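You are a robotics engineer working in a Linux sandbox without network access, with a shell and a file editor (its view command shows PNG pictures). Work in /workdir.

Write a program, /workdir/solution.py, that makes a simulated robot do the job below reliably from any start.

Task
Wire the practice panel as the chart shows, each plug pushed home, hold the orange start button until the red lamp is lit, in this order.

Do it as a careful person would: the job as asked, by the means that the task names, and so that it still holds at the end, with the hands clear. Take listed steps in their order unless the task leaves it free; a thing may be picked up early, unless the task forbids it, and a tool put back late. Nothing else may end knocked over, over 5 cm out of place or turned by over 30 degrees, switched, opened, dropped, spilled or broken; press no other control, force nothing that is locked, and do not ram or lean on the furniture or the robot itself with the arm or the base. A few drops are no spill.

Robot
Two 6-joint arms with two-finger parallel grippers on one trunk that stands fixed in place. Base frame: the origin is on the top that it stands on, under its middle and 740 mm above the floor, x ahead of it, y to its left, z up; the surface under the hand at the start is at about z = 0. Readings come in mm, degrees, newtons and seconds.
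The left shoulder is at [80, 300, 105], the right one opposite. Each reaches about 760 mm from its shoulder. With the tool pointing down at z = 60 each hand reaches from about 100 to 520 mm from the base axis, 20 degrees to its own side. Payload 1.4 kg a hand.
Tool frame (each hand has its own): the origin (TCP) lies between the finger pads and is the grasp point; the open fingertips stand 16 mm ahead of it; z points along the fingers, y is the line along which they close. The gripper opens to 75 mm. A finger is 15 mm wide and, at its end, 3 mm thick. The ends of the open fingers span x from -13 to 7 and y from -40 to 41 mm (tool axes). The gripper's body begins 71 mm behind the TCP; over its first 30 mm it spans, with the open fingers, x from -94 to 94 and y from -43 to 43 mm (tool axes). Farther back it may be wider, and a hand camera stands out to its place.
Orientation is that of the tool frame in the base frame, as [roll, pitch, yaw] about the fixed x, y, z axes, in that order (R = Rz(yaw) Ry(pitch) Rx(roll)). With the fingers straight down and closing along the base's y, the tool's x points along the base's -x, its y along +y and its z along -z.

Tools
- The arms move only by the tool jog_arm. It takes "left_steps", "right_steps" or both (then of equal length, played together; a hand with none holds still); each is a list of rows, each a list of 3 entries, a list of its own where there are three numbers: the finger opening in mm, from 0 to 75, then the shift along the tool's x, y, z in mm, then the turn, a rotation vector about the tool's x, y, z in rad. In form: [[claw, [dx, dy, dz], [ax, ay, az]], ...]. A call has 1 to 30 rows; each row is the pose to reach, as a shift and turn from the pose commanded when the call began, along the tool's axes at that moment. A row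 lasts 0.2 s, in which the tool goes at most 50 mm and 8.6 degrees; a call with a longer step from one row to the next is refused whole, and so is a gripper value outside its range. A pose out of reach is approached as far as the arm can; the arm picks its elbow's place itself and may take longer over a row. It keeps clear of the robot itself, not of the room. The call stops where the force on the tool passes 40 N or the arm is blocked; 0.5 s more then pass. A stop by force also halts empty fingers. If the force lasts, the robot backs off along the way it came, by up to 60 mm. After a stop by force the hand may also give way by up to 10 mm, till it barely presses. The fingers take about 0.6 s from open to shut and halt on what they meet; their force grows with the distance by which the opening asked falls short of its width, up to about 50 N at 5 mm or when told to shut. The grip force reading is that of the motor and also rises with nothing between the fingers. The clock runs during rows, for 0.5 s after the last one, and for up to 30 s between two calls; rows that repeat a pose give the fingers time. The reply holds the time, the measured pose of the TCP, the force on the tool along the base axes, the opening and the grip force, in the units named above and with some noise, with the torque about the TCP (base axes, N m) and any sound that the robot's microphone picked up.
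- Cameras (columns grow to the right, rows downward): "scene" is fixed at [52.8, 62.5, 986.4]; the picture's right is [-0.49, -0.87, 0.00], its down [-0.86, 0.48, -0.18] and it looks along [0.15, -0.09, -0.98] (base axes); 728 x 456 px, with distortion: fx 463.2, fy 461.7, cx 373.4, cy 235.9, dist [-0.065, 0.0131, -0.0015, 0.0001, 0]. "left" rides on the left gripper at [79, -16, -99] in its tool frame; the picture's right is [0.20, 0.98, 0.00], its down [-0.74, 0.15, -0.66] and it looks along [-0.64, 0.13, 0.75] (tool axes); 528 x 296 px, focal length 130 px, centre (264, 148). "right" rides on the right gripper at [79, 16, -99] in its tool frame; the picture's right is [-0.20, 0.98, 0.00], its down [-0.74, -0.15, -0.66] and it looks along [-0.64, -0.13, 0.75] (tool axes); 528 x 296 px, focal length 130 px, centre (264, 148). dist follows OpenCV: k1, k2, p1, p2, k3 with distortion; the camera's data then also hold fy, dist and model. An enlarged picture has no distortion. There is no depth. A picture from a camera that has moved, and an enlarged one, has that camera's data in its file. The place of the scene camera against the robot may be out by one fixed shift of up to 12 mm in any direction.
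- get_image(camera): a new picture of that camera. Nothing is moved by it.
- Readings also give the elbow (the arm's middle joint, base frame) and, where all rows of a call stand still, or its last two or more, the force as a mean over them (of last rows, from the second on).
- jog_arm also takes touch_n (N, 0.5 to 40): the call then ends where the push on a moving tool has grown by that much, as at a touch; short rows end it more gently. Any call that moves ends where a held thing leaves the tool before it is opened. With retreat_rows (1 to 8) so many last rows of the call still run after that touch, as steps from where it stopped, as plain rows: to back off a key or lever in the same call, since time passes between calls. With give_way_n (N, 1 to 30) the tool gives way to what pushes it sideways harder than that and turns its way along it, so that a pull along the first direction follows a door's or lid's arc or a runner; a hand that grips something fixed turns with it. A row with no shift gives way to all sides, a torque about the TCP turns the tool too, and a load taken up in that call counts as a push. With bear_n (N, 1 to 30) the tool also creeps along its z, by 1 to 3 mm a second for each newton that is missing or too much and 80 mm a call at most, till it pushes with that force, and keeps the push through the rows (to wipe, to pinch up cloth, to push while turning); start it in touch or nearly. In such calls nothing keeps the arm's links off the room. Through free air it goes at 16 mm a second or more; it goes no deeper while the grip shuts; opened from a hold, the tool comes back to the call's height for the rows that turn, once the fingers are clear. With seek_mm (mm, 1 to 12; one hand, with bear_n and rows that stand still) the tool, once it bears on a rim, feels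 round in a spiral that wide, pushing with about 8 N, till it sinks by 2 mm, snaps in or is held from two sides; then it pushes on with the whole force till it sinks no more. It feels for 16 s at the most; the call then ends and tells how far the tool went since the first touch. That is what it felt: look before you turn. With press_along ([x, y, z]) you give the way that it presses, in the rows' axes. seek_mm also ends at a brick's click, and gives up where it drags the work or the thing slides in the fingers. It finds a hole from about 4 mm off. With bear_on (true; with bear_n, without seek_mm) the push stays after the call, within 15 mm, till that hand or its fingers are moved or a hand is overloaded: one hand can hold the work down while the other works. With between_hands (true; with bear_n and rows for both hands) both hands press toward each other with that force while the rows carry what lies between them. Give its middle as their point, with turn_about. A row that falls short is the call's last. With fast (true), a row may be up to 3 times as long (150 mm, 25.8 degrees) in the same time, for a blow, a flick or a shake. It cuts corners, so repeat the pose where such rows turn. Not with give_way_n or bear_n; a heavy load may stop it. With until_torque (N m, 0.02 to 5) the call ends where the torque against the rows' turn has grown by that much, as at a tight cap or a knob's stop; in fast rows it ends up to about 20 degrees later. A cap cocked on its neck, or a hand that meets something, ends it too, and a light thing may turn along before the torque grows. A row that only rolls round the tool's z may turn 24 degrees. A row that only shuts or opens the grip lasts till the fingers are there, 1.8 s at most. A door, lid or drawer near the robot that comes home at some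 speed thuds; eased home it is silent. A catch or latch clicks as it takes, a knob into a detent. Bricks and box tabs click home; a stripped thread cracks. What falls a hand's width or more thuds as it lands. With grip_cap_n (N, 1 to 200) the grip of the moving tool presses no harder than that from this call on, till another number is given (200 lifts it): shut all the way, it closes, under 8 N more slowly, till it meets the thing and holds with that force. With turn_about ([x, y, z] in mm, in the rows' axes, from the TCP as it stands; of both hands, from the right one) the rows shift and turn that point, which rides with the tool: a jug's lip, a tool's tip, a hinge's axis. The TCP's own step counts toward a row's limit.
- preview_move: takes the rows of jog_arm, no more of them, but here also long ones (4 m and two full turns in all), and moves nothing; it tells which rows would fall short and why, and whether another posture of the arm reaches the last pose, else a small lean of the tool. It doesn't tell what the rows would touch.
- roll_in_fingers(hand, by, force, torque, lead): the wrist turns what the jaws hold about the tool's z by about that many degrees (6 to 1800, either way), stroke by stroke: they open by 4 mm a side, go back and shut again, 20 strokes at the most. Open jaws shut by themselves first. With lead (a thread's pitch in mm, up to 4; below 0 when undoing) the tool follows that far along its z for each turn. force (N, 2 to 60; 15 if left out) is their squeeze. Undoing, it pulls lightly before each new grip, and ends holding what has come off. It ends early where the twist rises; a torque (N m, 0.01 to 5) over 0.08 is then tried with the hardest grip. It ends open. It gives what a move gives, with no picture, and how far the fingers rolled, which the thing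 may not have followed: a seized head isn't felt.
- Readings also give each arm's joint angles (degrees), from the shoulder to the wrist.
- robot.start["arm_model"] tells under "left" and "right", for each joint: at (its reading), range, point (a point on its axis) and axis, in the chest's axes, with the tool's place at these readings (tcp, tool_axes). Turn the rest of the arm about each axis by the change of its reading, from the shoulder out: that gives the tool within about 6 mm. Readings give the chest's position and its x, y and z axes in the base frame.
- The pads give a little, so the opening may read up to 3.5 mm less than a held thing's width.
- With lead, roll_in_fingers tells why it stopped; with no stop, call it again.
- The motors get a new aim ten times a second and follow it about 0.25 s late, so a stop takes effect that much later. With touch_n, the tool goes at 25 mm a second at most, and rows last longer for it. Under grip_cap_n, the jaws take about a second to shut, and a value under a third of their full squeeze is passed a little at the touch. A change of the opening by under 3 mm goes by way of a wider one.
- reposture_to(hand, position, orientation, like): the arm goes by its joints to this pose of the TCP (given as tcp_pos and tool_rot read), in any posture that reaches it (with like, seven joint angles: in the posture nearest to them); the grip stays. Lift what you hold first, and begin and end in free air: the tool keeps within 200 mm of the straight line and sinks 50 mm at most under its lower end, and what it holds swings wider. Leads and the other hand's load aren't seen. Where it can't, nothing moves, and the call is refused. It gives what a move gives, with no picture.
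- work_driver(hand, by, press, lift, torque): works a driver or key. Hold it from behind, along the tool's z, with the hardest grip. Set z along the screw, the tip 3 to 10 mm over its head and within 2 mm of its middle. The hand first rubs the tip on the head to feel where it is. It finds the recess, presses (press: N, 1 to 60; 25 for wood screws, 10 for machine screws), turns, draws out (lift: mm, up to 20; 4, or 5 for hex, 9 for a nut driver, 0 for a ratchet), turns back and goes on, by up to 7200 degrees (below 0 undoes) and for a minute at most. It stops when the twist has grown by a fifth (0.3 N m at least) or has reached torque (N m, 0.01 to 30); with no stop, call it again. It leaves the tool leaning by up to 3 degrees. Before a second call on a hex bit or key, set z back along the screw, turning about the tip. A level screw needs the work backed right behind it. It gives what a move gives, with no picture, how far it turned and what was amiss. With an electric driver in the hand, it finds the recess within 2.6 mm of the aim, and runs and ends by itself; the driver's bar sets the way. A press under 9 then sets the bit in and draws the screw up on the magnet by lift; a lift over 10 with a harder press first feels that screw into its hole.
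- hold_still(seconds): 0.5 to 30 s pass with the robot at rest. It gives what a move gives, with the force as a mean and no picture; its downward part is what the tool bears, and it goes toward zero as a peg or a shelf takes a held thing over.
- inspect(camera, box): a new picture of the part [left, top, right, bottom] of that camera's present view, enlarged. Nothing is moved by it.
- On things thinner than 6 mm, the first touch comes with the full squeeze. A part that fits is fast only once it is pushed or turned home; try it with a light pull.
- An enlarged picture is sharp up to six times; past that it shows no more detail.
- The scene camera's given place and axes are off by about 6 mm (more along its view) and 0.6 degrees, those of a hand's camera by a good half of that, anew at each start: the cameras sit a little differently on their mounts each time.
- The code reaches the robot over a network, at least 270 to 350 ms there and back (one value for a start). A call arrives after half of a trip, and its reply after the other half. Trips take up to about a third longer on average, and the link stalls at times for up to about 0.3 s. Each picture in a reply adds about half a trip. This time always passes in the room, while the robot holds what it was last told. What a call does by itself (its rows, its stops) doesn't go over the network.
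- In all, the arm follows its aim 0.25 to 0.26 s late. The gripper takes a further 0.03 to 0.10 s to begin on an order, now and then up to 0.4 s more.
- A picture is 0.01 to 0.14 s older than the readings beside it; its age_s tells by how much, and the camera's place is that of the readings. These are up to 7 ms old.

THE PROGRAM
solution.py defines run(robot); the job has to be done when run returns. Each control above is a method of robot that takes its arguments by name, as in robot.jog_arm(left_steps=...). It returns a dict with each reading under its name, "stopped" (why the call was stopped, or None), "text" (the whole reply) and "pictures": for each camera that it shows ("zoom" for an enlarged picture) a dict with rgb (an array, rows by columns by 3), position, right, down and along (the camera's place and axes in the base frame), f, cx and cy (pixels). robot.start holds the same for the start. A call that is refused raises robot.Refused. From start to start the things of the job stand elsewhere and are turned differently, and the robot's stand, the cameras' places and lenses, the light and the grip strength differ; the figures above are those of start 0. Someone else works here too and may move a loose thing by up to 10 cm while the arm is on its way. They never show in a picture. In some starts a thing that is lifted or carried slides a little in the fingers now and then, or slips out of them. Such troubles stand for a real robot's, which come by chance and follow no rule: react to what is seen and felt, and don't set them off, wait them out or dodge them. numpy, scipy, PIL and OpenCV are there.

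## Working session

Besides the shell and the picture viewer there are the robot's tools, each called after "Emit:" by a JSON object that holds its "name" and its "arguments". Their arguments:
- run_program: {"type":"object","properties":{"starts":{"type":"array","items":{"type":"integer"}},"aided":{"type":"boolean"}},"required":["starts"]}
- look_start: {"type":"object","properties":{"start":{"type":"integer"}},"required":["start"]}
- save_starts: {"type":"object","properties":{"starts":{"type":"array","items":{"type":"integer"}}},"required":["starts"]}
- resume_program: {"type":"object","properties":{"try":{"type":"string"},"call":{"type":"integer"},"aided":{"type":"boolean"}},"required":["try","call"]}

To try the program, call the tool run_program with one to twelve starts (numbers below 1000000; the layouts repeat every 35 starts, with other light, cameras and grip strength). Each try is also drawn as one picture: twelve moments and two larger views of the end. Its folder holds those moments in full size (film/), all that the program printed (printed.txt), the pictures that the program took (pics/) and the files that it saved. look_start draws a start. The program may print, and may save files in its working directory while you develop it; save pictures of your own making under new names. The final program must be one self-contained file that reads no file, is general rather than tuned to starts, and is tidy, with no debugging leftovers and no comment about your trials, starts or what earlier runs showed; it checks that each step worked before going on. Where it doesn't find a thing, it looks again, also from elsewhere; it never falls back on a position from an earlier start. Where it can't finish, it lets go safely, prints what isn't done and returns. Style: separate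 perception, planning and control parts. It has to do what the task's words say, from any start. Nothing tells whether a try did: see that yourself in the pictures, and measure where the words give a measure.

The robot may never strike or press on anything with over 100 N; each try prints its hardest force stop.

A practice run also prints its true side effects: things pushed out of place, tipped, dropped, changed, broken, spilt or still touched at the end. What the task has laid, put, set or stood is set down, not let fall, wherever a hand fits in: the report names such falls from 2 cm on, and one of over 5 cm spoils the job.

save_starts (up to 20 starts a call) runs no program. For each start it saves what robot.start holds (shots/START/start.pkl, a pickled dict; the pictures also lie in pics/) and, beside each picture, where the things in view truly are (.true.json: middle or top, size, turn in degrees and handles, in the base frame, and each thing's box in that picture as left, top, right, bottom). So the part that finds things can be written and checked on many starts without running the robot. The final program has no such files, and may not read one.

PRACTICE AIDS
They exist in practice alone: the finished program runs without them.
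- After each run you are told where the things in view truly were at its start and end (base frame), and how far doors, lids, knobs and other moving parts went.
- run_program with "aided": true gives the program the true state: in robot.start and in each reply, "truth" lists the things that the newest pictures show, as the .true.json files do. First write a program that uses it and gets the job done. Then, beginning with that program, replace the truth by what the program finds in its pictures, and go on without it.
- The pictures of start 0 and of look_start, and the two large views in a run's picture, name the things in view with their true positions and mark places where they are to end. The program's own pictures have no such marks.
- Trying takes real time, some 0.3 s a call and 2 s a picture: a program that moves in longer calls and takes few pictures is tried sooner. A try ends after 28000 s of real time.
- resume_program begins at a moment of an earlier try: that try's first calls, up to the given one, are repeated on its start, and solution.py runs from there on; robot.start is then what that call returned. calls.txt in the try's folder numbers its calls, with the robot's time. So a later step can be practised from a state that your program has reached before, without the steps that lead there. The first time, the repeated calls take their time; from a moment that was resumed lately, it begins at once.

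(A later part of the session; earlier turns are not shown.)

```bash
cd /workdir && cat parts/i_job.py
```

```text
# ======================================================================================================
# The job
# ======================================================================================================

SIDES = ('left', 'right')
SCENE_DOUBT, HAND_DOUBT = (0.7, 12.0), (4.0, 20.0)
SEARCH_SPOTS = np.array([(x, side * y, 0.0) for side in (1, -1) for x, y in
                         [(0, 70), (-20, 210), (-150, 90), (140, 130), (-170, 260), (-40, 380), (130, 330), (-170, 410)]])
PATIENCE, MOST_SETBACKS = 3, 24


@dataclass
class Step:
    """A plan for one plug: a worker takes it, and plugs it in or lays it where the plugger can take it."""
    cost: float
    failures: int
    worker: Worker
    plugger: Worker
    plug: np.ndarray
    grasp: Choice
    socket: str


class Job:
    def __init__(self, robot):
        self.rig, self.workers, self.wiring, self.lamp_lit = Rig(robot), [], None, False
        self.room = self.scene = None
        self.doubtful, self.stuck, self.looked_over = set(), set(), False
        self.last_seen, self.failed_steps, self.setbacks, self.moved = {}, [], [], []

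    # --- Getting to know the place ---

    def find_robot_pose(self):
        """The robot's pose in the panel's frame. If no camera finds the panel, the arms are drawn up."""
        for _ in range(4):
            for camera, doubt in zip(('scene', *SIDES), (SCENE_DOUBT, HAND_DOUBT, HAND_DOUBT)):
                picture = self.rig.picture(camera)
                place = find_panel(View(picture, camera_pose(picture), doubt))
                if place is not None:
                    return inv(place)
            for arm in (Arm(self.rig, name, IDENTITY) for name in SIDES):
                arm.move([arm.q + [0, -12, 0, 0, 0, 0]], 0.5)
        raise Setback('the panel was not found')

    def look_down(self, points):
        """An enlarged view from the scene camera."""
        return View(self.rig.picture('scene', self.scene, points), self.scene.pose, SCENE_DOUBT)

    def note_chart(self, view):
        place, wiring = read_chart(view)
        self.room.chart = place if self.room.chart is None else self.room.chart
        self.wiring = self.wiring or wiring

    def study_chart(self):
        """Read the chart with the scene camera, or else with the hands' cameras from several places."""
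        for attempt in range(3):
            if self.room.chart is None:
                sheet = cube(np.mean(CHART_ZONE, 0), np.ptp(CHART_ZONE, axis=0) / 2)
            else:
                sheet = apply(self.room.chart, [on_chart(x, y) for x in (-100, 100) for y in (-170, 170)])
            self.note_chart(self.look_down(sheet))
            for worker in self.workers:
                choices = worker.planner.outlooks(sheet.mean(0), [230.0, 290.0], 40, (55, 70, 85)) if self.wiring is None else []
                for choice in worker.planner.unlike(choices, 3)[attempt:attempt + 1]:
                    with suppress(Setback):
                        worker.travel(choice.tool, WIDE_OPEN)
                        self.note_chart(worker.arm.look(sheet))
                    worker.rest()
            if self.wiring:
                return
        raise Setback('the chart could not be read')

    def survey(self):
        robot_pose, picture = self.find_robot_pose(), self.rig.start['pictures']['scene']
        self.room, self.scene = Room(robot_pose[:3, 3]), View(picture, robot_pose @ camera_pose(picture), SCENE_DOUBT)
        locate_on_panel(self.scene)
        self.note_chart(self.scene)
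        left, right = (Arm(self.rig, name, robot_pose) for name in SIDES)
        self.workers = [Worker(self.room, left, right), Worker(self.room, right, left)]
        for worker, partner in zip(self.workers, self.workers[::-1]):
            worker.partner = partner
            worker.rest()
        for worker in self.workers:
            worker.calibrate()
            worker.rest()
        if self.wiring is None:
            self.study_chart()

    # --- Finding the loose plugs ---

    def loose_plugs(self, views, colour):
        plugs = []
        sightings = sum((find_lying_plugs(view, colour, unlikely_pixels(view, self.room)) for view in views), [])
        for sighting in sorted(sightings, key=lambda s: -s.worth):
            if all(length(sighting.middle - other.middle) > 10 for other in plugs):
                plugs.append(sighting)
        return [sighting.pose for sighting in plugs]

    def search_from_above(self):
        views = [self.look_down(cube(np.array([-20, y, 0]), [230, 250, 0])) for y in (200, -200)]
        found = {colour: self.loose_plugs(views, colour) for colour in self.open_leads()}
        self.last_seen.update({colour: plugs for colour, plugs in found.items() if plugs})
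        return found

    def search_spot(self, spot, colour):
        """Look at a spot with a hand's camera. On and beside the panel, where a plug may hang or lean, from several sides."""
        options = [(worker, worker.planner.outlooks(spot, [130.0, 180.0], 35)) for worker in self.workers]
        worker, choices = min(options, key=lambda option: least_cost(option[1]))
        near_panel, choices, views = self.room.solid_distance(spot) < 100, worker.planner.unlike(choices, 3), []
        worker.partner.rest()
        for choice in choices if near_panel else choices[self.setbacks.count(colour) % max(len(choices), 1):][:1]:
            with suppress(Setback):
                worker.travel(choice.tool, WIDE_OPEN)
                views.append(worker.sight(cube(spot + 30 * UP, [110, 110, 30])))
        pairs = sorted(combinations(views, 2), key=lambda pair: abs(angle_between(pair[0].eye - spot, pair[1].eye - spot) - 55))
        plugs = self.loose_plugs(views, colour)
        for pair in pairs[:2]:
            plugs = plugs or [sighting.pose for sighting in find_plugs_in_space(pair, colour, self.room, spot)]
        return plugs

    def search_by_hand(self, colour):
        """Look over the table with the hands' cameras, beginning near where the lead was last."""
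        known = [plug[:3, 3] for plug in self.last_seen.get(colour, [])] + [top_of(socket) for socket in self.wiring[colour]]
        try:
            for spot in sorted(SEARCH_SPOTS, key=lambda spot: length(spot - known).min() + length(spot - known[0]) / 2):
                plugs = self.search_spot(spot, colour)
                if plugs:
                    self.last_seen[colour] = plugs
                    return plugs
            return []
        finally:
            self.clear_hands()

    # --- Wiring ---

    def open_sockets(self, colour):
        return [socket for socket in self.wiring[colour] if socket not in self.room.seated]

    def open_leads(self):
        """The leads that are still to be wired, from right to left: a finished lead's loop hangs over the sockets near it."""
        return sorted(filter(self.open_sockets, self.wiring), key=lambda c: np.mean([SOCKETS[s][1] for s in self.open_sockets(c)]))

    def anchor(self, colour):
        return next((top_of(socket) + BOOT_END * UP for socket in self.wiring[colour] if socket in self.room.seated), None)

    def far_end(self, colour, plug, plugs):
        ends = [self.anchor(colour)] + [apply(other, [0, 0, -BOOT_END]) for other in plugs if other is not plug]
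        return next((end for end in ends if end is not None), plug[:3, 3])

    def choose_step(self, colour, plugs, others):
        """The cheapest way to get one of the plugs into a socket.

        The lead draws its other plug toward the panel, so the nearer plug and the nearer socket come first."""
        steps = []
        reaches = {(plugger, socket): plugger.planner.insertions(held_plug(BEST_GRIP_ANGLE), socket, self.anchor(colour))[:1]
                   for plugger in self.workers for socket in self.open_sockets(colour)}
        for worker, plug in product(self.workers, plugs):
            failed = [who for who, where in self.failed_steps if length(where - plug[:3, 3]) < 12]
            grasps = worker.planner.grasps(plug, [other for other in others if length(other[:3, 3] - plug[:3, 3]) > 12])
            for (plugger, socket), insertions in reaches.items():
                if grasps and insertions:
                    far = length(np.mean(plugs, 0)[:3, 3] - top_of(socket)) / 10 + min(self.room.solid_distance(plug[:3, 3]), 120) / 3
                    cost = grasps[0].cost + insertions[0].cost + far + 8 * failed.count(worker) + 12 * (plugger is not worker)
                    steps.append(Step(cost, len(failed), worker, plugger, plug, grasps[0], socket))
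        return min(steps, key=lambda step: step.cost, default=None)

    def hand_over(self, worker, taker, near, others=()):
        """Lay the held plug on the table where the taker can take it well."""
        worker.check_grip()
        berths = worker.planner.berths(worker.held, near, others, worker.far_end, worker.anchor)
        if not berths:
            raise Setback(f'there is no place to lay the {worker.colour} plug down')
        worker.lay_down(taker.planner.handiest(berths, worker.held))

    def clear_hands(self, others=()):
        """Leave the hands empty and out of the way, whatever they were doing."""
        for worker in sorted(self.workers, key=lambda worker: not worker.watching):
            if worker.held is not None:
                with suppress(Setback):
                    self.hand_over(worker, worker, worker.arm.tool[:3, 3], others)
            if worker.arm.opening < RELEASE_OPENING:
                worker.let_go()
            with suppress(Setback):
                worker.rest()

    def find_step(self, colour):
        """Find the lead's loose plugs and plan for one. Gives the step and the poses of all other loose plugs."""
        found = self.search_from_above()
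        step = self.choose_step(colour, found[colour], sum(found.values(), []))
        if step is None or step.failures >= 2:
            found[colour] = self.search_by_hand(colour)
            step = self.choose_step(colour, found[colour], sum(found.values(), []))
        if step is None or step.failures >= 2 and self.anchor(colour) is not None:
            self.stuck.add(colour)
            self.doubtful.update([] if found[colour] else self.open_sockets(colour))
            raise Setback(f'no loose {colour} plug was found where a hand can take it')
        worker = step.worker
        worker.colour, worker.anchor, worker.far_end = colour, self.anchor(colour), self.far_end(colour, step.plug, found[colour])
        return step, [other for other in sum(found.values(), []) if length(other[:3, 3] - step.plug[:3, 3]) > 12]

    def carry_out(self, step, others):
        """Take a plug and plug it in. One that is held barely or the wrong way round is first brought to a better place."""
        worker, may_move = step.worker, self.moved.count(step.worker.colour) < 3
        grasp = worker.take(step.plug, step.grasp, others)
        if may_move and is_shallow(grasp) and grasp.tool[2, 3] < PANEL_TOP and worker.drag(step.plugger):
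            self.moved.append(worker.colour)
            return
        worker.pick_up(grasp)
        if step.plugger is not worker or may_move and not -30 < grip_angle(worker.held) < 120:
            self.moved.append(worker.colour)
            self.hand_over(worker, step.plugger, top_of(step.socket), others)
        elif not worker.insert(step.socket):
            self.doubtful.add(step.socket)

    def wire_one(self, colour):
        """Get one more plug of a lead into its socket, or at least to a better place."""
        step, others = self.find_step(colour)
        self.lamp_lit = self.looked_over = False
        self.stuck.discard(colour)
        try:
            self.carry_out(step, others)
        except Setback:
            self.failed_steps.append((step.worker, step.plug[:3, 3]))
            if step.worker.held is None and length(step.worker.arm.tool[:2, 3] - top_of(step.socket)[:2]) < 25:
                self.doubtful.add(step.socket)
            raise
        finally:
            self.clear_hands(others)

    def worker_at(self, socket, errand=lambda planner: 0):
        """The worker that reaches a socket best and can best do some errand. The socket then counts as in doubt."""
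        def cost(worker):
            return least_cost(worker.planner.insertions(held_plug(BEST_GRIP_ANGLE), socket)) + errand(worker.planner)
        self.room.seated.pop(socket, None)
        self.doubtful.add(socket)
        worker = min(self.workers, key=cost)
        worker.colour = next(colour for colour, pair in self.wiring.items() if socket in pair)
        worker.anchor = worker.far_end = self.anchor(worker.colour)
        return worker

    def free_plug(self, colour):
        """Get a plug that no hand can take into the open: unplug the lead, pull on it, and plug it in again."""
        socket = next(socket for socket in self.wiring[colour] if socket in self.room.seated)
        plug = self.last_seen.get(colour, [seated_plug(socket)])[0]
        worker = self.worker_at(socket, lambda planner: least_cost(planner.tows(held_plug(BEST_GRIP_ANGLE), plug)))
        self.stuck.remove(colour)
        self.failed_steps, self.setbacks = [], [name for name in self.setbacks if name != colour]
        try:
            worker.unplug(socket)
            worker.tow(plug)
            if worker.insert(socket):
                self.doubtful.remove(socket)
        finally:
            self.clear_hands()

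    def check_socket(self, socket):
        """See whether the right plug is home in a socket, and plug it in anew if it stands out."""
        worker = self.worker_at(socket)
        try:
            rise = worker.examine(socket)
            if is_home(rise):
                self.room.seated[socket] = worker.colour
            elif rise is not None:
                self.lamp_lit = self.looked_over = False
                self.room.blocked.append(socket)
                worker.unplug(socket, rise)
                if not worker.insert(socket):
                    raise Setback(f'the {worker.colour} plug is not home in socket {socket}')
            self.doubtful.remove(socket)
        finally:
            self.clear_hands()

    def look_over(self):
        """See that no lead has drawn a plug out of its socket meanwhile."""
        unseen = set(self.room.seated)
        for worker in self.workers:
            unseen = worker.look_over(unseen)
            worker.rest()
        self.doubtful.update(unseen)
        self.looked_over = True

    # --- Starting the circuit ---

    def start_circuit(self):
        presses = [(worker, press) for worker in self.workers for press in
                   worker.planner.unlike(worker.planner.presses(top_of('START'), top_of('RUN')), 2)]
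        if not presses:
            raise Setback('no hand reaches the start button')
        worker, press = sorted(presses, key=lambda option: option[1].cost)[self.setbacks.count('button') % len(presses)]
        self.looked_over = False
        try:
            self.lamp_lit = worker.hold_start(press)
        finally:
            self.clear_hands()
        if not self.lamp_lit:
            raise Setback('the red lamp did not light')

    # --- The whole ---

    def due_tasks(self):
        """What is to be done, by name. The wiring is looked over when it is whole, and again after the button."""
        tasks = {socket: partial(self.check_socket, socket) for socket in sorted(self.doubtful)}
        for colour in self.open_leads():
            if self.doubtful & set(self.wiring[colour]):
                continue
            if colour in self.stuck and self.anchor(colour) is not None:
                tasks[f'free {colour}'] = partial(self.free_plug, colour)
            else:
                tasks[colour] = partial(self.wire_one, colour)
        if not tasks and not self.looked_over:
            return {'look': self.look_over}
        return tasks if tasks or self.lamp_lit else {'button': self.start_circuit}

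    def work(self):
        """Do one task after another, putting off those that keep failing, until all is done or too much has gone wrong."""
        for _ in range(60):
            tasks = self.due_tasks()
            if not tasks or len(self.setbacks) >= MOST_SETBACKS:
                return
            name = min(tasks, key=lambda name: self.setbacks.count(name) // PATIENCE)
            try:
                tasks[name]()
            except Setback as setback:
                print(f'Setback: {setback}.')
                self.setbacks += [name] * (PATIENCE if isinstance(setback, Blockage) else 1)

    def report(self):
        if self.wiring is None:
            return 'Not done: nothing is wired and the start button was not pressed.'
        missing = [f'{colour} plug in {socket}' for colour in self.wiring for socket in self.wiring[colour]
                   if socket in self.doubtful or socket not in self.room.seated]
        missing += [] if self.lamp_lit else ['start button held until the red lamp is lit']
        return f"Not done: {', '.join(missing)}." if missing else 'Done: the panel is wired and the red lamp was lit.'


def run(robot):
    job = Job(robot)
    try:
        job.survey()
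        job.work()
    except Setback as setback:
        print(f'Stopped: {setback}.')
    print(job.report())
```

```bash
cd /workdir && cat parts/h_skills.py
```

```text
# ======================================================================================================
# Skills: what one arm does by sight
# ======================================================================================================

HOME_TOLERANCE = 1.3


def is_home(rise):
    return rise is not None and rise < HOME_TOLERANCE


class Worker:
    """An arm with its planner and its camera. Its partner works the other arm, and watches when it plugs in.

    held is the pose of the plug in its fingers. far_end is where the lead's other plug is, and anchor the same
    if that one is seated."""

    def __init__(self, room, arm, other):
        self.room, self.arm, self.planner = room, arm, Planner(room, arm, other)
        self.partner = self.colour = self.held = self.anchor = self.far_end = None
        self.seats, self.resting, self.watching = [], False, False

    def travel(self, goal, opening=None):
        """Go to a tool pose by a free route."""
        arm, loaded = self.arm, self.held is not None
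        arm.opening, arm.model.fix = arm.opening if opening is None else opening, IDENTITY
        self.resting = self.watching = False
        for _ in range(2):
            route = self.planner.route(arm.model.solve(goal)[0], max(arm.gap, arm.opening), self.held, self.anchor if loaded else None)
            if route is None:
                raise Setback(f'the {arm.name} arm has no free route')
            hindrance = arm.move(route, 0.7 if loaded else 1.0)
            if hindrance == MET:
                break
            if length(arm.tool[:3, 3] - goal[:3, 3]) < 15:
                return
        self.planner.shun(goal)
        raise Setback(f'the {arm.name} arm {hindrance or SHORT} on its way')

    def lift(self, height):
        """Raise the tool straight up, as far as the arm can."""
        for rise in (height, height / 2, height / 4):
            with suppress(Setback):
                return self.arm.glide(shifted(self.arm.tool, rise * UP))

    def rest(self):
        """Draw the arm back to its own side."""
        for choice in [] if self.resting else self.planner.rests()[:4]:
            try:
                self.travel(choice.tool, WIDE_OPEN)
                self.resting = True
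                break
            except Setback:
                self.lift(30)
        if not self.resting:
            raise Setback(f'the {self.arm.name} arm cannot draw back')

    # --- Seeing ---

    def sight(self, points):
        """Look at some points. If the panel is in the view, learn from it where the hand truly is."""
        view = self.arm.look(points)
        if locate_on_panel(view):
            self.arm.model.learn(self.arm.q, view.pose)
        return view

    def sight_fingers(self):
        """Learn where the camera sits on the hand from the open fingers, until two pictures agree on it."""
        arm = self.arm
        if len(self.seats) < 2 or np.sort(length(np.array(self.seats) - arm.model.seat[:3, 3]))[1] > 0.7:
            seat = find_camera_seat(arm.look_at_hand(cube(FINGER_MARK * [1, 0, 0.7], [1, 60, 22])), arm.gap)
            if seat is not None:
                self.seats.append(seat[:3, 3])
                arm.model.seat = pose(seat[:3, :3], np.median(self.seats, 0))

    def calibrate(self):
        """Learn the camera's seat and the arm's errors from several views of the fingers and the panel."""
        self.sight_fingers()
        for choice in self.planner.unlike(self.planner.outlooks(PANEL_TOP * UP, [130.0, 190.0], 45), 9):
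            with suppress(Setback):
                self.travel(choice.tool, WIDE_OPEN)
                self.sight_fingers()
                self.sight(cube(PANEL_TOP * UP, [115, 180, 0]))
            if len(self.arm.model.sightings) >= 4:
                break

    def watch(self, socket):
        """Go to where the camera has a socket and the partner's plug in view from the side, if it can."""
        for choice in self.planner.unlike(self.planner.lookouts(top_of(socket))[:80], 3):
            with suppress(Setback):
                self.travel(choice.tool, WIDE_OPEN)
                self.watching = self.sight(disc(top_of(socket), 90)).located
            if self.watching:
                break

    def sight_lying(self, plug, radius):
        """The loose plug that is nearest to where one was, and the other plugs in view; or None."""
        middle = apply(plug, PLUG_MIDDLE)
        for wider in (1, 1.6):
            near_panel = radius > 100 and self.room.solid_distance(middle) < 50
            view = (self.sight if near_panel else self.arm.look)(disc(middle, wider * radius))
            ignored = unlikely_pixels(view, self.room)
            found = {colour: find_lying_plugs(view, colour, ignored, plug if colour == self.colour else None)
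                     for colour in LEAD_COLOURS}
            found[self.colour].sort(key=lambda sighting: length(sighting.middle - middle) - 30 * sighting.worth)
            if found[self.colour] and length(found[self.colour][0].middle - middle) < radius:
                return found[self.colour].pop(0).pose, [sighting.pose for sighting in sum(found.values(), [])]

    def sight_rise(self, socket):
        """How far a plug stands out of a socket that is in view; None if none is seen in it."""
        lookers = [self] + [self.partner] * self.partner.watching
        views = [worker.sight(cube(top_of(socket) + 15 * UP, [45, 45, 20])) for worker in lookers]
        rises = [find_standing_plug(view, self.colour, socket) for view in views if view.located]
        rises = [rise for rise in rises if rise is not None]
        return np.mean(rises) if rises else None

    def examine(self, socket):
        """How far a plug stands out of a socket, looked at from several sides; None if the socket is empty."""
        rises = []
        for choice in self.planner.unlike(self.planner.outlooks(top_of(socket) + 15 * UP, [110.0, 150.0], 25, (25, 40)), 4):
            with suppress(Setback):
                self.travel(choice.tool, WIDE_OPEN)
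                rises += [rise for rise in [self.sight_rise(socket)] if rise is not None]
            if len(rises) > 1 or rises and rises[0] < HOME_TOLERANCE / 2:
                break
        return np.mean(rises) if rises else None

    def look_over(self, sockets):
        """Which of some sockets are not seen to have their plugs home, from a few places well clear of the leads."""
        unseen = set(sockets)
        choices = self.planner.outlooks(PANEL_TOP * UP + [-20, 0, 0], [190.0, 240.0], 70, (25, 40, 55))
        for choice in self.planner.unlike(choices, 2):
            with suppress(Setback):
                if unseen:
                    self.travel(choice.tool, WIDE_OPEN)
                    self.sight(cube(PANEL_TOP * UP, [115, 180, 0]))
                for socket in sorted(unseen):
                    self.colour = self.room.seated[socket]
                    unseen -= {socket} if is_home(self.sight_rise(socket)) else set()
        return unseen

    def check_grip(self):
        if not HELD_GAPS[0] < self.arm.gap < HELD_GAPS[1]:
            self.held = None
            raise Setback(f'the {self.colour} plug is not in the fingers')

    def sight_held(self, own=None, side=None):
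        """See how the plug lies in the fingers, in a view of the hand's own camera and maybe one from the side."""
        self.check_grip()
        own = own or self.arm.look_at_hand(cube(PINCH + [12, 0, 10], [36, 12, 30]))
        own.pose = self.arm.model.seat
        if side:
            side.pose = inv(self.arm.tool) @ side.pose
        for views in [[own, side], [side], [own]] if side else [[own]]:
            sighting = find_held_plug(views, self.colour, self.held)
            if sighting:
                self.held = sighting.pose
                return sighting

    def sight_socket(self, socket):
        """Where the held pin's tip is from the top of a socket, by pictures that show both."""
        close, wide = (np.r_[disc(top_of(socket), radius), apply(self.arm.tool, cube(PINCH, 10))] for radius in (52, 130))
        own = self.sight(close)
        if not own.located and not self.sight(wide).located:
            raise Setback(f'the {self.arm.name} camera does not make out the panel around socket {socket}')
        self.sight_held(own, self.partner.sight(close) if self.partner.watching else None)
        return apply(self.arm.tool @ self.held, PIN_TIP) - top_of(socket)

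    # --- Picking up and laying down ---

    def can_take(self, grasp):
        over, down = self.arm.model.solve(np.array([shifted(grasp.tool, rise * grasp.way) for rise in (30, -4)]))[0]
        route = self.planner.route(over, PICK_OPENING)
        return route is not None and self.arm.can_follow([*route, down])

    def choose_grasp(self, plug, others):
        """A good grasp near the hand's present pose that the robot agrees to."""
        for _ in range(6):
            choices = self.planner.grasps(plug, others)[:40]
            if not choices:
                break
            grasp = min(choices, key=lambda c: c.cost + length(change_between(self.arm.tool, c.tool)[:3]) / 30)
            if self.can_take(grasp):
                return grasp
            self.planner.shun(grasp.tool)
        raise Setback(f'the {self.arm.name} hand cannot take the {self.colour} plug where it lies')

    def approach(self, plug, grasp, others):
        """Come close over a loose plug, following it by sight unless the panel hides it. Gives its pose and the grasp."""
        for _ in range(4):
            self.travel(shifted(grasp.tool, 70 * grasp.way), PICK_OPENING)
            seen = self.sight_lying(plug, 130)
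            if not seen and not self.room.hides(self.arm.camera[:3, 3], apply(plug, PLUG_ENDS[0])):
                raise Setback(f'no {self.colour} plug lies under the {self.arm.name} hand')
            before, (plug, others) = grasp, seen or (plug, others)
            grasp = self.choose_grasp(plug, others)
            if length(change_between(before.tool, grasp.tool)) < 45:
                self.arm.opening = grasp.opening
                self.arm.settle(shifted(grasp.tool, 24 * grasp.way), PINCH, 3)
                before, (plug, others) = grasp, self.sight_lying(plug, 55) or (plug, others)
                grasp = self.choose_grasp(plug, others)
                if length(change_between(before.tool, grasp.tool)) < 20:
                    return plug, grasp
        raise Setback(f'the {self.colour} plug does not lie still')

    def grip(self, held):
        self.arm.set_fingers(0, grip_cap_n=200)
        self.held = held
        self.check_grip()

    def let_go(self):
        self.arm.set_fingers(RELEASE_OPENING)
        self.held = None
        self.lift(60)

    def take(self, plug, grasp, others):
        """Set the fingertips on the ground to both sides of a loose plug and grip it. Gives the grasp that was used."""
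        arm = self.arm
        plug, grasp = self.approach(plug, grasp, others)
        arm.opening = grasp.opening
        try:
            arm.settle(shifted(grasp.tool, 13 * grasp.way), PINCH, 1.5)
            arm.glide(shifted(grasp.tool, -2 * grasp.way), 0.15, pressing=True)
            arm.bear(shifted(grasp.tool, -2 * UP), SHUT_TIPS, 2.5)
            self.grip(held_plug(grip_angle(inv(arm.tool) @ plug)))
        except Setback:
            self.planner.shun(grasp.tool)
            raise
        return grasp

    def pick_up(self, grasp):
        self.arm.glide(shifted(self.arm.tool, 40 * grasp.way))
        self.sight_held()

    def drag(self, taker):
        """Slide the gripped plug along the table to where the taker can take it better. Tells whether there was room."""
        drags = self.planner.drags(self.held, self.anchor)
        if drags:
            end = taker.planner.handiest(drags, self.held).tool
            for tool in (shifted(self.arm.tool, 5 * UP), end, shifted(end, -5 * UP)):
                self.arm.glide(tool, 0.2)
            self.let_go()
        return bool(drags)

    def lay_down(self, berth):
        self.travel(shifted(berth.tool, 50 * UP))
        self.arm.glide(shifted(berth.tool, -2 * UP), 0.2, pressing=True)
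        self.let_go()

    # --- Turning the plug in the fingers ---

    def pivot(self, toward):
        """Turn the plug in a light grip by leading its pin against the panel's wall until it lies flat on it."""
        arm = self.arm
        choices = self.planner.pivots(self.held, arm.tool[:3, 3], toward, self.far_end, self.anchor)
        if not choices:
            raise Setback('there is no place to turn the plug')
        end, way = choices[0].tool, choices[0].way
        start = self.planner.pivot_start(self.held, end, way)
        self.travel(shifted(start, 45 * UP))
        self.sight(disc(apply(end, PINCH) - 50 * way - 13 * UP, 85))
        self.check_grip()
        arm.settle(start, PINCH, 2)
        arm.set_fingers(0, grip_cap_n=2)
        try:
            beyond, apart = 10.0, np.inf
            for _ in range(5):
                arm.glide(shifted(end, -beyond * way), 0.1, pressing=True)
                before, apart = apart, (apply(arm.tool, PINCH) - apply(end, PINCH)) @ way + 3.5
                if apart < 0 or before - apart < 0.6:
                    break
                beyond += min(1.5 + 1.2 * apart, 6)
            pressed = arm.tool
            arm.glide(shifted(pressed, -4 * way), pressing=True)
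        finally:
            arm.set_fingers(0, grip_cap_n=200)
        self.held = held_plug(grip_angle(inv(pressed) @ frame(-UP, way, UP)), grip_place(self.held)[0] - 1, 2.5)
        arm.glide(shifted(arm.tool, 12 * way))
        self.lift(50)
        self.sight_held()

    def is_straight(self):
        return bool(GRIP_ANGLES[0] < grip_angle(self.held) < GRIP_ANGLES[1])

    def straighten(self, toward):
        """Bring the plug nearly in line with the fingers."""
        for _ in range(4):
            if not self.is_straight():
                self.pivot(toward)
        if not self.is_straight():
            raise Setback(f'the {self.colour} plug does not turn in the fingers')

    # --- Plugging in ---

    def upright(self):
        """The tool's rotation in which the held plug points straight down."""
        return turn_onto((self.arm.tool @ self.held)[:3, 2], -UP) @ self.arm.tool[:3, :3]

    def line_up(self, socket):
        """Bring the pin's tip just over the socket's hole."""
        arm = self.arm
        for step in range(7):
            off = self.sight_socket(socket)
            lean, tip = angle_between((arm.tool @ self.held)[:3, 2], -UP), apply(self.held, PIN_TIP)
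            if not GRIP_ANGLES[0] - 5 < grip_angle(self.held) < GRIP_ANGLES[1] + 4:
                raise Setback(f'the {self.colour} plug lies askew in the fingers')
            if off[2] < -2:
                self.lift(20)
            elif length(off[:2]) < 0.7 + 0.12 * step and off[2] < 6.5 and lean < 3:
                return
            else:
                height = 6 if off[2] > 14 else 3.5
                R = self.upright() if height > 5 or lean > 1.8 else arm.tool[:3, :3]
                arm.settle(placed(R, tip, top_of(socket) + height * UP), tip, 0.1 + 0.12 * height)

    def enter(self, socket):
        """Lower the pin gently. Tells whether it went into the socket."""
        hindrance = self.arm.bear(shifted(self.arm.tool, -11 * UP), apply(self.held, PIN_TIP), 3, 0.08)
        off = self.sight_socket(socket)
        if hindrance:
            raise Setback(f'the {self.arm.name} hand {hindrance}')
        return off[2] < -3 and length(off[:2]) < 3

    def push_home(self, socket):
        """Push a plug whose pin is in the socket until it snaps in. Tells whether it went as deep as it should."""
        arm, front, since = self.arm, self.held[:3, 3], len(self.arm.rig.sounds)
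        home, snapped = placed(self.upright(), front, top_of(socket)), False
        for force in (EASY_FORCE, SNAP_FORCE):
            hindrance, snapped = arm.bear(home, front, force), arm.rig.heard('snap', since)
            if hindrance == MET or snapped:
                break
        arm.bear(home, front, 2, 0.3)
        self.check_grip()
        self.sight(disc(top_of(socket), 52))
        return apply(arm.tool, front)[2] - SOCKET_TOP < (2.1 if snapped else 1.0)

    def sweep(self, socket):
        """Push aside, with the held plug, any lead that hangs over a socket and gets under the plug's front."""
        self.line_up(socket)
        if self.arm.move(self.planner.stir(self.held, self.room.blocked.count(socket)), 0.25) == MET:
            raise Setback(f'the {self.arm.name} hand {MET}')

    def draw_out(self):
        """Pull the held plug straight out of its socket, harder until it comes."""
        start = self.arm.tool
        for force in (0, EASY_FORCE / 2, EASY_FORCE, SNAP_FORCE):
            self.arm.bear(shifted(start, 25 * UP), self.held[:3, 3], -force, 0.3)
            if self.arm.tool[2, 3] > start[2, 3] + PIN_LENGTH:
                break
        self.arm.glide(shifted(start, 30 * UP))

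    def plug_in(self, socket):
        """Lead the pin into the socket and push it home. Tells whether that worked; if not, the plug is held above."""
        with suppress(Setback):
            for _ in range(2):
                if socket in self.room.blocked:
                    self.sweep(socket)
                self.line_up(socket)
                if self.enter(socket) and self.push_home(socket):
                    return True
                self.room.blocked.append(socket)
                self.draw_out()
        self.check_grip()
        self.lift(35)
        return False

    def leave_seated(self, socket):
        """Let go of a plug in a socket. Tells whether it is then seen to be home."""
        self.room.seated[socket] = self.colour
        self.planner.shunned.clear()
        self.let_go()
        return is_home(self.sight_rise(socket))

    def insert(self, socket):
        """Put the held plug into a socket, from one side after another. Tells whether it was seen to stay home."""
        tried = []
        for _ in range(3):
            self.partner.rest()
            self.straighten(top_of(socket))
            choices = self.planner.insertions(self.held, socket, self.anchor)
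            if not choices:
                raise Setback(f'the {self.arm.name} hand cannot reach socket {socket}')
            tool = min(choices, key=lambda c: c.cost + 5 * sum(length(change_between(c.tool, t)[:3]) < 35 for t in tried)).tool
            with suppress(Setback):
                self.travel(shifted(tool, (PIN_LENGTH + 30) * UP))
                self.check_grip()
                self.partner.watch(socket)
                if self.plug_in(socket):
                    return self.leave_seated(socket)
            self.check_grip()
            tried += [tool] * self.is_straight()
        raise Blockage(f'the {self.colour} plug does not go into socket {socket}')

    def unplug(self, socket, rise=0.0):
        """Take hold of a plug that stands in a socket, and draw it out."""
        held = held_plug(BEST_GRIP_ANGLE, sunk=3.0)
        choices = self.planner.insertions(held, socket)
        if not choices:
            raise Setback(f'the {self.arm.name} hand cannot reach socket {socket}')
        self.travel(shifted(choices[0].tool, 60 * UP), PICK_OPENING)
        try:
            for height in (35, rise):
                self.sight(disc(top_of(socket), 70))
                self.arm.settle(shifted(choices[0].tool, height * UP), PINCH, 1.2)
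        except Setback:
            self.planner.shun(choices[0].tool)
            self.let_go()
            raise
        self.grip(held)
        self.draw_out()
        self.sight_held()

    def tow(self, plug):
        """Pull a plug out into the open by its lead, whose other plug the hand holds."""
        for choice in self.planner.unlike(self.planner.tows(self.held, plug)[:12], 3):
            with suppress(Setback):
                self.travel(choice.tool)
                break
        self.sight_held()

    # --- Pressing the button ---

    def hold_start(self, press):
        """Hold START down until the RUN lamp is seen to light. Tells whether it did."""
        arm, around = self.arm, disc((top_of('START') + top_of('RUN')) / 2, 85)
        self.travel(shifted(press.tool, 70 * UP), 0)
        for height in (20, 4):
            self.sight(around)
            arm.settle(shifted(press.tool, height * UP), SHUT_TIPS, 1.5)
        try:
            if not self.sight(around).located:
                raise Setback(f'the {arm.name} camera does not make out the button')
            for force in (5, 5, 9, 9, 14, 14):
                arm.bear(shifted(press.tool, -BUTTON_TRAVEL * UP), SHUT_TIPS, force)
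                arm.rig.call('hold_still', seconds=2)
                if lamp_is_lit(self.sight(around)):
                    return True
            return False
        finally:
            self.lift(70)
```

```bash
cd /workdir && cat parts/e_plugs.py
```

```text
# ======================================================================================================
# Perception: plugs
# ======================================================================================================


def tint(view, colour):
    """How much each pixel looks like a lead's colour, or like the brass of a pin: about 0 to 1."""
    r, g, b = np.moveaxis(view.rgb.astype(np.float32), 2, 0)
    top = np.maximum(np.maximum(r, g), b) + 20
    if colour == 'red':
        return np.clip((r - np.maximum(g, b) - 0.8 * np.abs(g - b)) / top / 0.55, 0, 1)
    if colour == 'yellow':
        return np.clip((np.minimum(r, g) - b - np.maximum(np.abs(r - g) - 0.15 * top, 0)) / top / 0.55, 0, 1)
    if colour == 'green':
        return np.clip(((g - r) / top - 0.15) / 0.4, 0, 1) * np.clip((g - b) / top / 0.12, 0, 1)
    if colour == 'blue':
        return np.clip((b - np.maximum(r, g)) / top / 0.4, 0, 1)
    return np.clip((r - b) / top / 0.4 + 0.3, 0, 1.5)


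def stencil(along, across):
    return np.array([(z, w) for z in along for w in across], float)


# Points (along the plug, across it) on the parts of a plug and beside them.
STENCILS = {'body': stencil((-3, -9, -15, -21, -27), (-4, 0, 4)), 'boot': stencil((-37, -41), (0,)),
            'beside': stencil((-3, -11, -19, -27), (-9.5, 9.5)), 'neck': stencil((-41,), (-6, 6)),
            'front': stencil((5,), (-4.5, 4.5)), 'rim': stencil((2.5,), (-4, 4)), 'pin': stencil((8, 13), (0,)),
            'cable': stencil((-47, -52, -57), (-6, -4, -2, 0, 2, 4, 6)),
            'beyond': stencil((24, 28, 32), (-6, -4, -2, 0, 2, 4, 6))}


class Witness:
    """A view tinted for one lead. visible(points) tells which points nothing known hides from it."""

    def __init__(self, view, colour, visible=lambda points: True):
        self.view, self.visible = view, visible
        self.lead, self.brass = tint(view, colour), tint(view, 'brass')

    def under(self, plugs, name, image):
        """The image under a stencil for a stack of plug poses."""
        origins, axes, points = plugs[:, None, :3, 3], plugs[:, None, :3, 2], STENCILS[name]
        across = unit(np.cross(axes, origins - self.view.eye))
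        return self.view.sample(self.view.project(origins + points[:, :1] * axes + points[:, 1:] * across), image)

    def likeness(self, plugs):
        """How well each pose explains a whole plug: up to about 1."""
        body, beside, front, neck, boot, pin = (self.under(plugs, name, self.lead).mean(1)
                                                for name in ('body', 'beside', 'front', 'neck', 'boot', 'pin'))
        cable, beyond = (self.under(plugs, name, self.lead).reshape(len(plugs), 3, -1).max(2).mean(1)
                         for name in ('cable', 'beyond'))
        return 0.7 * (body - 0.7 * beside - 0.25 * front - 0.2 * neck) + body * (0.15 * (boot - pin + cable) - 0.1 * beyond)

    def front_likeness(self, plugs):
        """How well each pose explains the front of a plug and its pin."""
        body, beside, front, rim = (self.under(plugs, name, self.lead)[:, :count].mean(1)
                                    for name, count in (('body', 6), ('beside', 4), ('front', 2), ('rim', 2)))
        pin = self.under(plugs, 'pin', self.brass).mean(1) - self.under(plugs, 'front', self.brass).mean(1)
        return body - 0.7 * beside - 0.4 * (front + rim) + 0.5 * pin

    def fill(self, points):
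        """How much of the picture close around each point has the lead's colour."""
        right, down = self.view.pose[:3, :2].T
        pixels = self.view.project(points[:, None] + 3.5 * (CIRCLE[::2, :1] * right + CIRCLE[::2, 1:] * down))
        return (self.view.sample(pixels, self.lead) * self.view.shows(pixels)).mean(1)


def plug_outline(view, plug):
    """Points on the plug's silhouette (in its own frame), their pixels, outward normals and parts."""
    hulls = {}
    for name, corners in PLUG_PARTS.items():
        pixels = view.project(apply(plug, corners)).astype(np.float32)
        order = cv2.convexHull(pixels, returnPoints=False)[:, 0]
        hulls[name] = corners[order], pixels[order]
    found = []
    for name, (corners, pixels) in hulls.items():
        others = [hull[1] for other, hull in hulls.items() if other != name]
        for a, b, p, q in zip(corners, np.roll(corners, -1, 0), pixels, np.roll(pixels, -1, 0)):
            normal = unit([q[1] - p[1], p[0] - q[0]])
            count = int(length(b - a) / 1.5 + 0.6) * (length(q - p) > 0.3)
            for share in (np.arange(count) + 0.5) / max(count, 1):
                pixel = p + share * (q - p)
                if all(cv2.pointPolygonTest(hull, tuple(map(float, pixel + normal)), True) < -1 for hull in others):
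                    found.append((a + share * (b - a), normal, name))
    return tuple(map(np.array, zip(*found)))


class Trace:
    """The edges that a picture has within reach mm of a plug's outline."""

    def __init__(self, witness, plug, reach):
        view, scale = witness.view, witness.view.scale_at(plug[:3, 3])
        points, normals, names = plug_outline(view, plug)
        pixels = view.project(apply(plug, points))
        seen = view.shows(pixels, 3) & witness.visible(apply(plug, points))
        edges, heights, on_pin = pixels.copy(), np.zeros(len(pixels)), names == 'pin'
        for part, image in ((seen & ~on_pin, witness.lead), (seen & on_pin, witness.brass)):
            if part.any():
                edges[part], heights[part] = find_edges(view, -image, pixels[part], normals[part], np.ceil(1 + reach * scale))
        good = heights > np.where(on_pin, 0.06, 0.12)
        if (good & on_pin).any():
            edges[good & on_pin] = centre_edges(view, edges[good & on_pin], normals[good & on_pin])
        self.view, self.noise = view, 0.35 + 0.1 * scale * reach
        self.counts = np.maximum([(seen & ~on_pin).sum(), (seen & on_pin).sum()], 8)
        self.points, self.normals, self.edges, self.on_pin = points[good], normals[good], edges[good], on_pin[good]

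    def misses(self, plug, swell):
        """By how many standard deviations each edge is off. Blur may make the body swell a little."""
        across = ((self.view.project(apply(plug, self.points)) - self.edges) * self.normals).sum(1)
        return (across + swell * ~self.on_pin) / self.noise

    def shares(self, plug, swell):
        near = np.abs(self.misses(plug, swell)) < 2
        return np.array([(near & ~self.on_pin).sum(), (near & self.on_pin).sum()]) / self.counts


@dataclass
class Sighting:
    """A plug's pose, and the least shares of its body's and its pin's outline that the pictures bear out."""
    pose: np.ndarray
    body: float = 0.0
    pin: float = 0.0
    likeness: float = 0.0

    @property
    def middle(self):
        return apply(self.pose, PLUG_MIDDLE)

    @property
    def worth(self):
        return self.body + self.likeness

    @property
    def front_worth(self):
        return self.body + 0.5 * self.pin


def fit_plug(witnesses, plug, doubts):
    """Sharpen a plug's pose on its outline. doubts(pose) gives what speaks against a pose, in standard deviations."""
    swells = np.zeros(len(witnesses))
    for reach in (3.0, 1.5, 0.8):
        traces, start = [Trace(witness, plug, reach) for witness in witnesses], plug
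        if min(len(trace.points) for trace in traces) < 10:
            return Sighting(plug)

        def moved(c):
            return start @ pose(from_rotvec([c[0], c[1], 0]), c[2:5])

        def misfit(c):
            guess = moved(c)
            miss = np.concatenate([trace.misses(guess, swell) for trace, swell in zip(traces, c[5:])])
            return np.r_[0.6 * np.sign(miss) * np.sqrt(np.log1p(miss ** 2)), doubts(guess), c[5:] / 0.3]
        change = least_squares(misfit, np.r_[np.zeros(5), swells], max_nfev=15).x
        plug, swells = moved(change), change[5:]
    shares = np.min([trace.shares(plug, swell) for trace, swell in zip(traces, swells)], 0)
    return Sighting(plug, *shares, np.mean([witness.likeness(plug[None])[0] for witness in witnesses]))


def likely_plugs(witnesses, middles, axes):
    """For each middle the direction in which it looks most like a plug, where it does at all."""
    options = []
    for part in np.array_split(middles, 1 + len(middles) * len(axes) // 6000) if len(middles) else []:
        plugs = frame(axes, UP, part[:, None] - PLUG_MIDDLE[2] * axes)
        scores = np.mean([witness.likeness(plugs.reshape(-1, 4, 4)) for witness in witnesses], 0).reshape(len(part), -1)
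        options += [Sighting(row[score.argmax()], likeness=score.max()) for row, score in zip(plugs, scores) if score.max() > 0.4]
    return options


def distinct(view, sightings, apart):
    """The five surest sightings that lie apart in a picture."""
    kept = []
    for sighting in sorted(sightings, key=lambda s: -s.worth):
        if len(kept) < 5 and all(length(view.project(sighting.middle) - view.project(other.middle))
                                 > apart * view.scale_at(other.middle) for other in kept):
            kept.append(sighting)
    return kept


def unlikely_pixels(view, room):
    """Where the picture shows things that have a lead's colour but are no loose plug."""
    hulls = [apply(seated_plug(socket), PLUG_PARTS['body'] * [1.3, 1.3, 1]) for socket in room.seated]
    hulls += [disc(top_of(name), ROUND_PARTS[name][2]) for name in ('JOG', 'START', 'RUN', 'READY')]
    if room.chart is not None:
        hulls.append(apply(room.chart, [up * CHART_SLOPE + [0, y, 0] for up in (15, 310) for y in (-210, 210)]))
    return reduce(np.logical_or, map(view.mask, hulls))


def find_lying_plugs(view, colour, ignored, expected=None):
    """Plugs that lie flat on the table or the panel, or as high and as steep as an expected one; the surest first."""
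    witness, options = Witness(view, colour), []
    rows, columns = np.nonzero((witness.lead > 0.45) & ~ignored)
    pixels = np.stack([columns, rows], 1)[::1 + len(rows) // 20000]
    stances = [(PLUG_RADIUS, 0.0), (PANEL_TOP + PLUG_RADIUS, 0.0)]
    if expected is not None:
        stance = apply(expected, PLUG_MIDDLE)[2], np.clip(dip(expected[:3, 2]), -85, 85)
        stances += [stance] * bool((np.abs(np.subtract(stances, stance)) > [8, 12]).any(1).all())
    for kind, (level, slope) in enumerate(stances):
        middles = np.unique(np.round(view.on_level(pixels, level) / [2.5, 2.5, 1]), axis=0) * [2.5, 2.5, 1]
        outside = box_distance(middles[:, :2], -PANEL_HALF, PANEL_HALF)
        middles = middles[(outside > 0, outside < 0, outside < 150)[kind] & (box_distance(middles[:, :2], *WORK_ZONE) < 0)]
        fill = witness.fill(middles)
        options += likely_plugs([witness], middles[np.argsort(-fill)[:min((fill > 0.5).sum(), 1500)]],
                                dipped(np.r_[0:360:10.0], slope))

    def fit(start):
        return fit_plug([witness], start.pose, lambda plug: [(apply(plug, PLUG_MIDDLE)[2] - start.middle[2]) / 2.5,
                                                             (dip(plug[:3, 2]) - dip(start.pose[:3, 2])) / 3])
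    sure = 1.33 if expected is None else 1.15
    return [sighting for sighting in distinct(view, map(fit, distinct(view, options, 11)), 9) if sighting.worth > sure]


def find_plugs_in_space(views, colour, room, around):
    """Loose plugs in any attitude near a point, by two views of them; the surest first."""
    witnesses = [Witness(view, colour) for view in views]
    middles = np.stack(grid(*(np.r_[-120:121:3.0] + value for value in around[:2]), np.r_[6:125:3.0]), 1)
    for witness in witnesses:
        middles = middles[witness.view.sample(witness.view.project(middles), witness.lead) > 0.45]
    middles = middles[room.solid_distance(middles) > 3]
    fill = np.min([witness.fill(middles) for witness in witnesses], 0)
    axes = dipped(*grid(np.r_[0:360:15.0], [-35.0, -15, 0, 15, 35, 55, 70, 85]))
    options = likely_plugs(witnesses, middles[np.argsort(-fill)[:min((fill > 0.5).sum(), 500)]], axes)
    fits = (fit_plug(witnesses, option.pose, lambda plug: []) for option in distinct(views[0], options, 6))
    return [sighting for sighting in distinct(views[0], fits, 12)
            if sighting.worth > 1.05 and room.distance(apply(sighting.pose, PLUG_ENDS)).min() > -2]


def clear_of_fingers(eye, held, points):
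    """Which points of a held plug an eye sees in front of the pads, where it is well lit (tool frame)."""
    clear = (points - PINCH) @ held[:3, 2] > 3
    for y in np.sign(eye[1]) * np.array([PLUG_RADIUS, PLUG_RADIUS + 3]):
        share = (y - eye[1]) / (points[:, 1] - eye[1])
        x, _, z = (eye + share[:, None] * (points - eye)).T
        clear &= ~((share < 1.08) & (x < 9) & (z < FINGER_TIP + 2))
    return clear


def find_held_plug(views, colour, before):
    """The plug between the fingers, for views posed in the tool's frame; or None.

    The pads keep it in the hand's middle plane. A view from the side shows all the rest. The hand's own camera
    sees that plane nearly edge-on, so with it alone the earlier grip angle is trusted unless another fits much better."""
    witnesses = [Witness(view, colour) for view in views]
    angle, sunk = grip_angle(before), grip_place(before)[1]
    sideways = any(abs(unit(view.eye - PINCH)[1]) > 0.3 for view in views)
    plane = 0.5 if len(views) > 1 else 0.1

    def fit(start, spread):
        def doubts(held):
            return [(grip_place(held)[1] - sunk) / (10 if sideways else 2.5), (grip_angle(held) - grip_angle(start)) / spread,
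                    (held[1, 3] - before[1, 3]) / plane, np.degrees(held[1, 2] - before[1, 2]) / (0.3 + 2 * plane)]
        for witness in witnesses:
            witness.visible = partial(clear_of_fingers, witness.view.eye, start)
        return fit_plug(witnesses, start, doubts)

    def likeliest(angles, sinkings):
        starts = held_plug(*grid(angles, np.r_[5:38:1.5], sinkings))
        return starts[sum(witness.front_likeness(starts) for witness in witnesses).argmax()]

    best = fit(before, 20 if sideways else 0.7)
    if sideways and best.front_worth < 1.1:
        others = [fit(likeliest(angle + np.r_[-span:span + 1:span / 6], np.r_[-8:13:2.0]), 20) for span in (12, 42)]
        best = max(best, *others, key=lambda s: s.front_worth - abs(grip_angle(s.pose) - angle) / 100)
    if not sideways and best.front_worth < 1.0:
        best = max(best, fit(likeliest([angle], [sunk]), 0.7), key=lambda s: s.front_worth)
    if not sideways and best.front_worth < 0.8:
        turned = max((fit(likeliest([other], [sunk]), 6) for other in (5, 25, 45, 65, 85)), key=lambda s: s.front_worth)
        best = turned if turned.front_worth > max(best.front_worth + 0.3, 1.05) else best
    return best if best.front_worth > 0.6 else None


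def find_standing_plug(view, colour, socket):
    """How far a plug stands out of a socket beyond home; None if none is seen in it."""
    lowest = SOCKET_TOP + (5 if ROUND_PARTS[socket][5] == colour else -3)
    witness, home = Witness(view, colour, lambda points: points[:, 2] > lowest), seated_plug(socket)

    def doubts(plug):
        return [*((plug[:2, 3] - home[:2, 3]) / 0.4), *(np.degrees(plug[:2, 2]) / 2)]
    best = max((fit_plug([witness], shifted(home, rise * UP), doubts) for rise in (0, 5, 10)), key=lambda s: s.worth)
    return best.pose[2, 3] - SOCKET_TOP if best.worth > 0.8 else None
```

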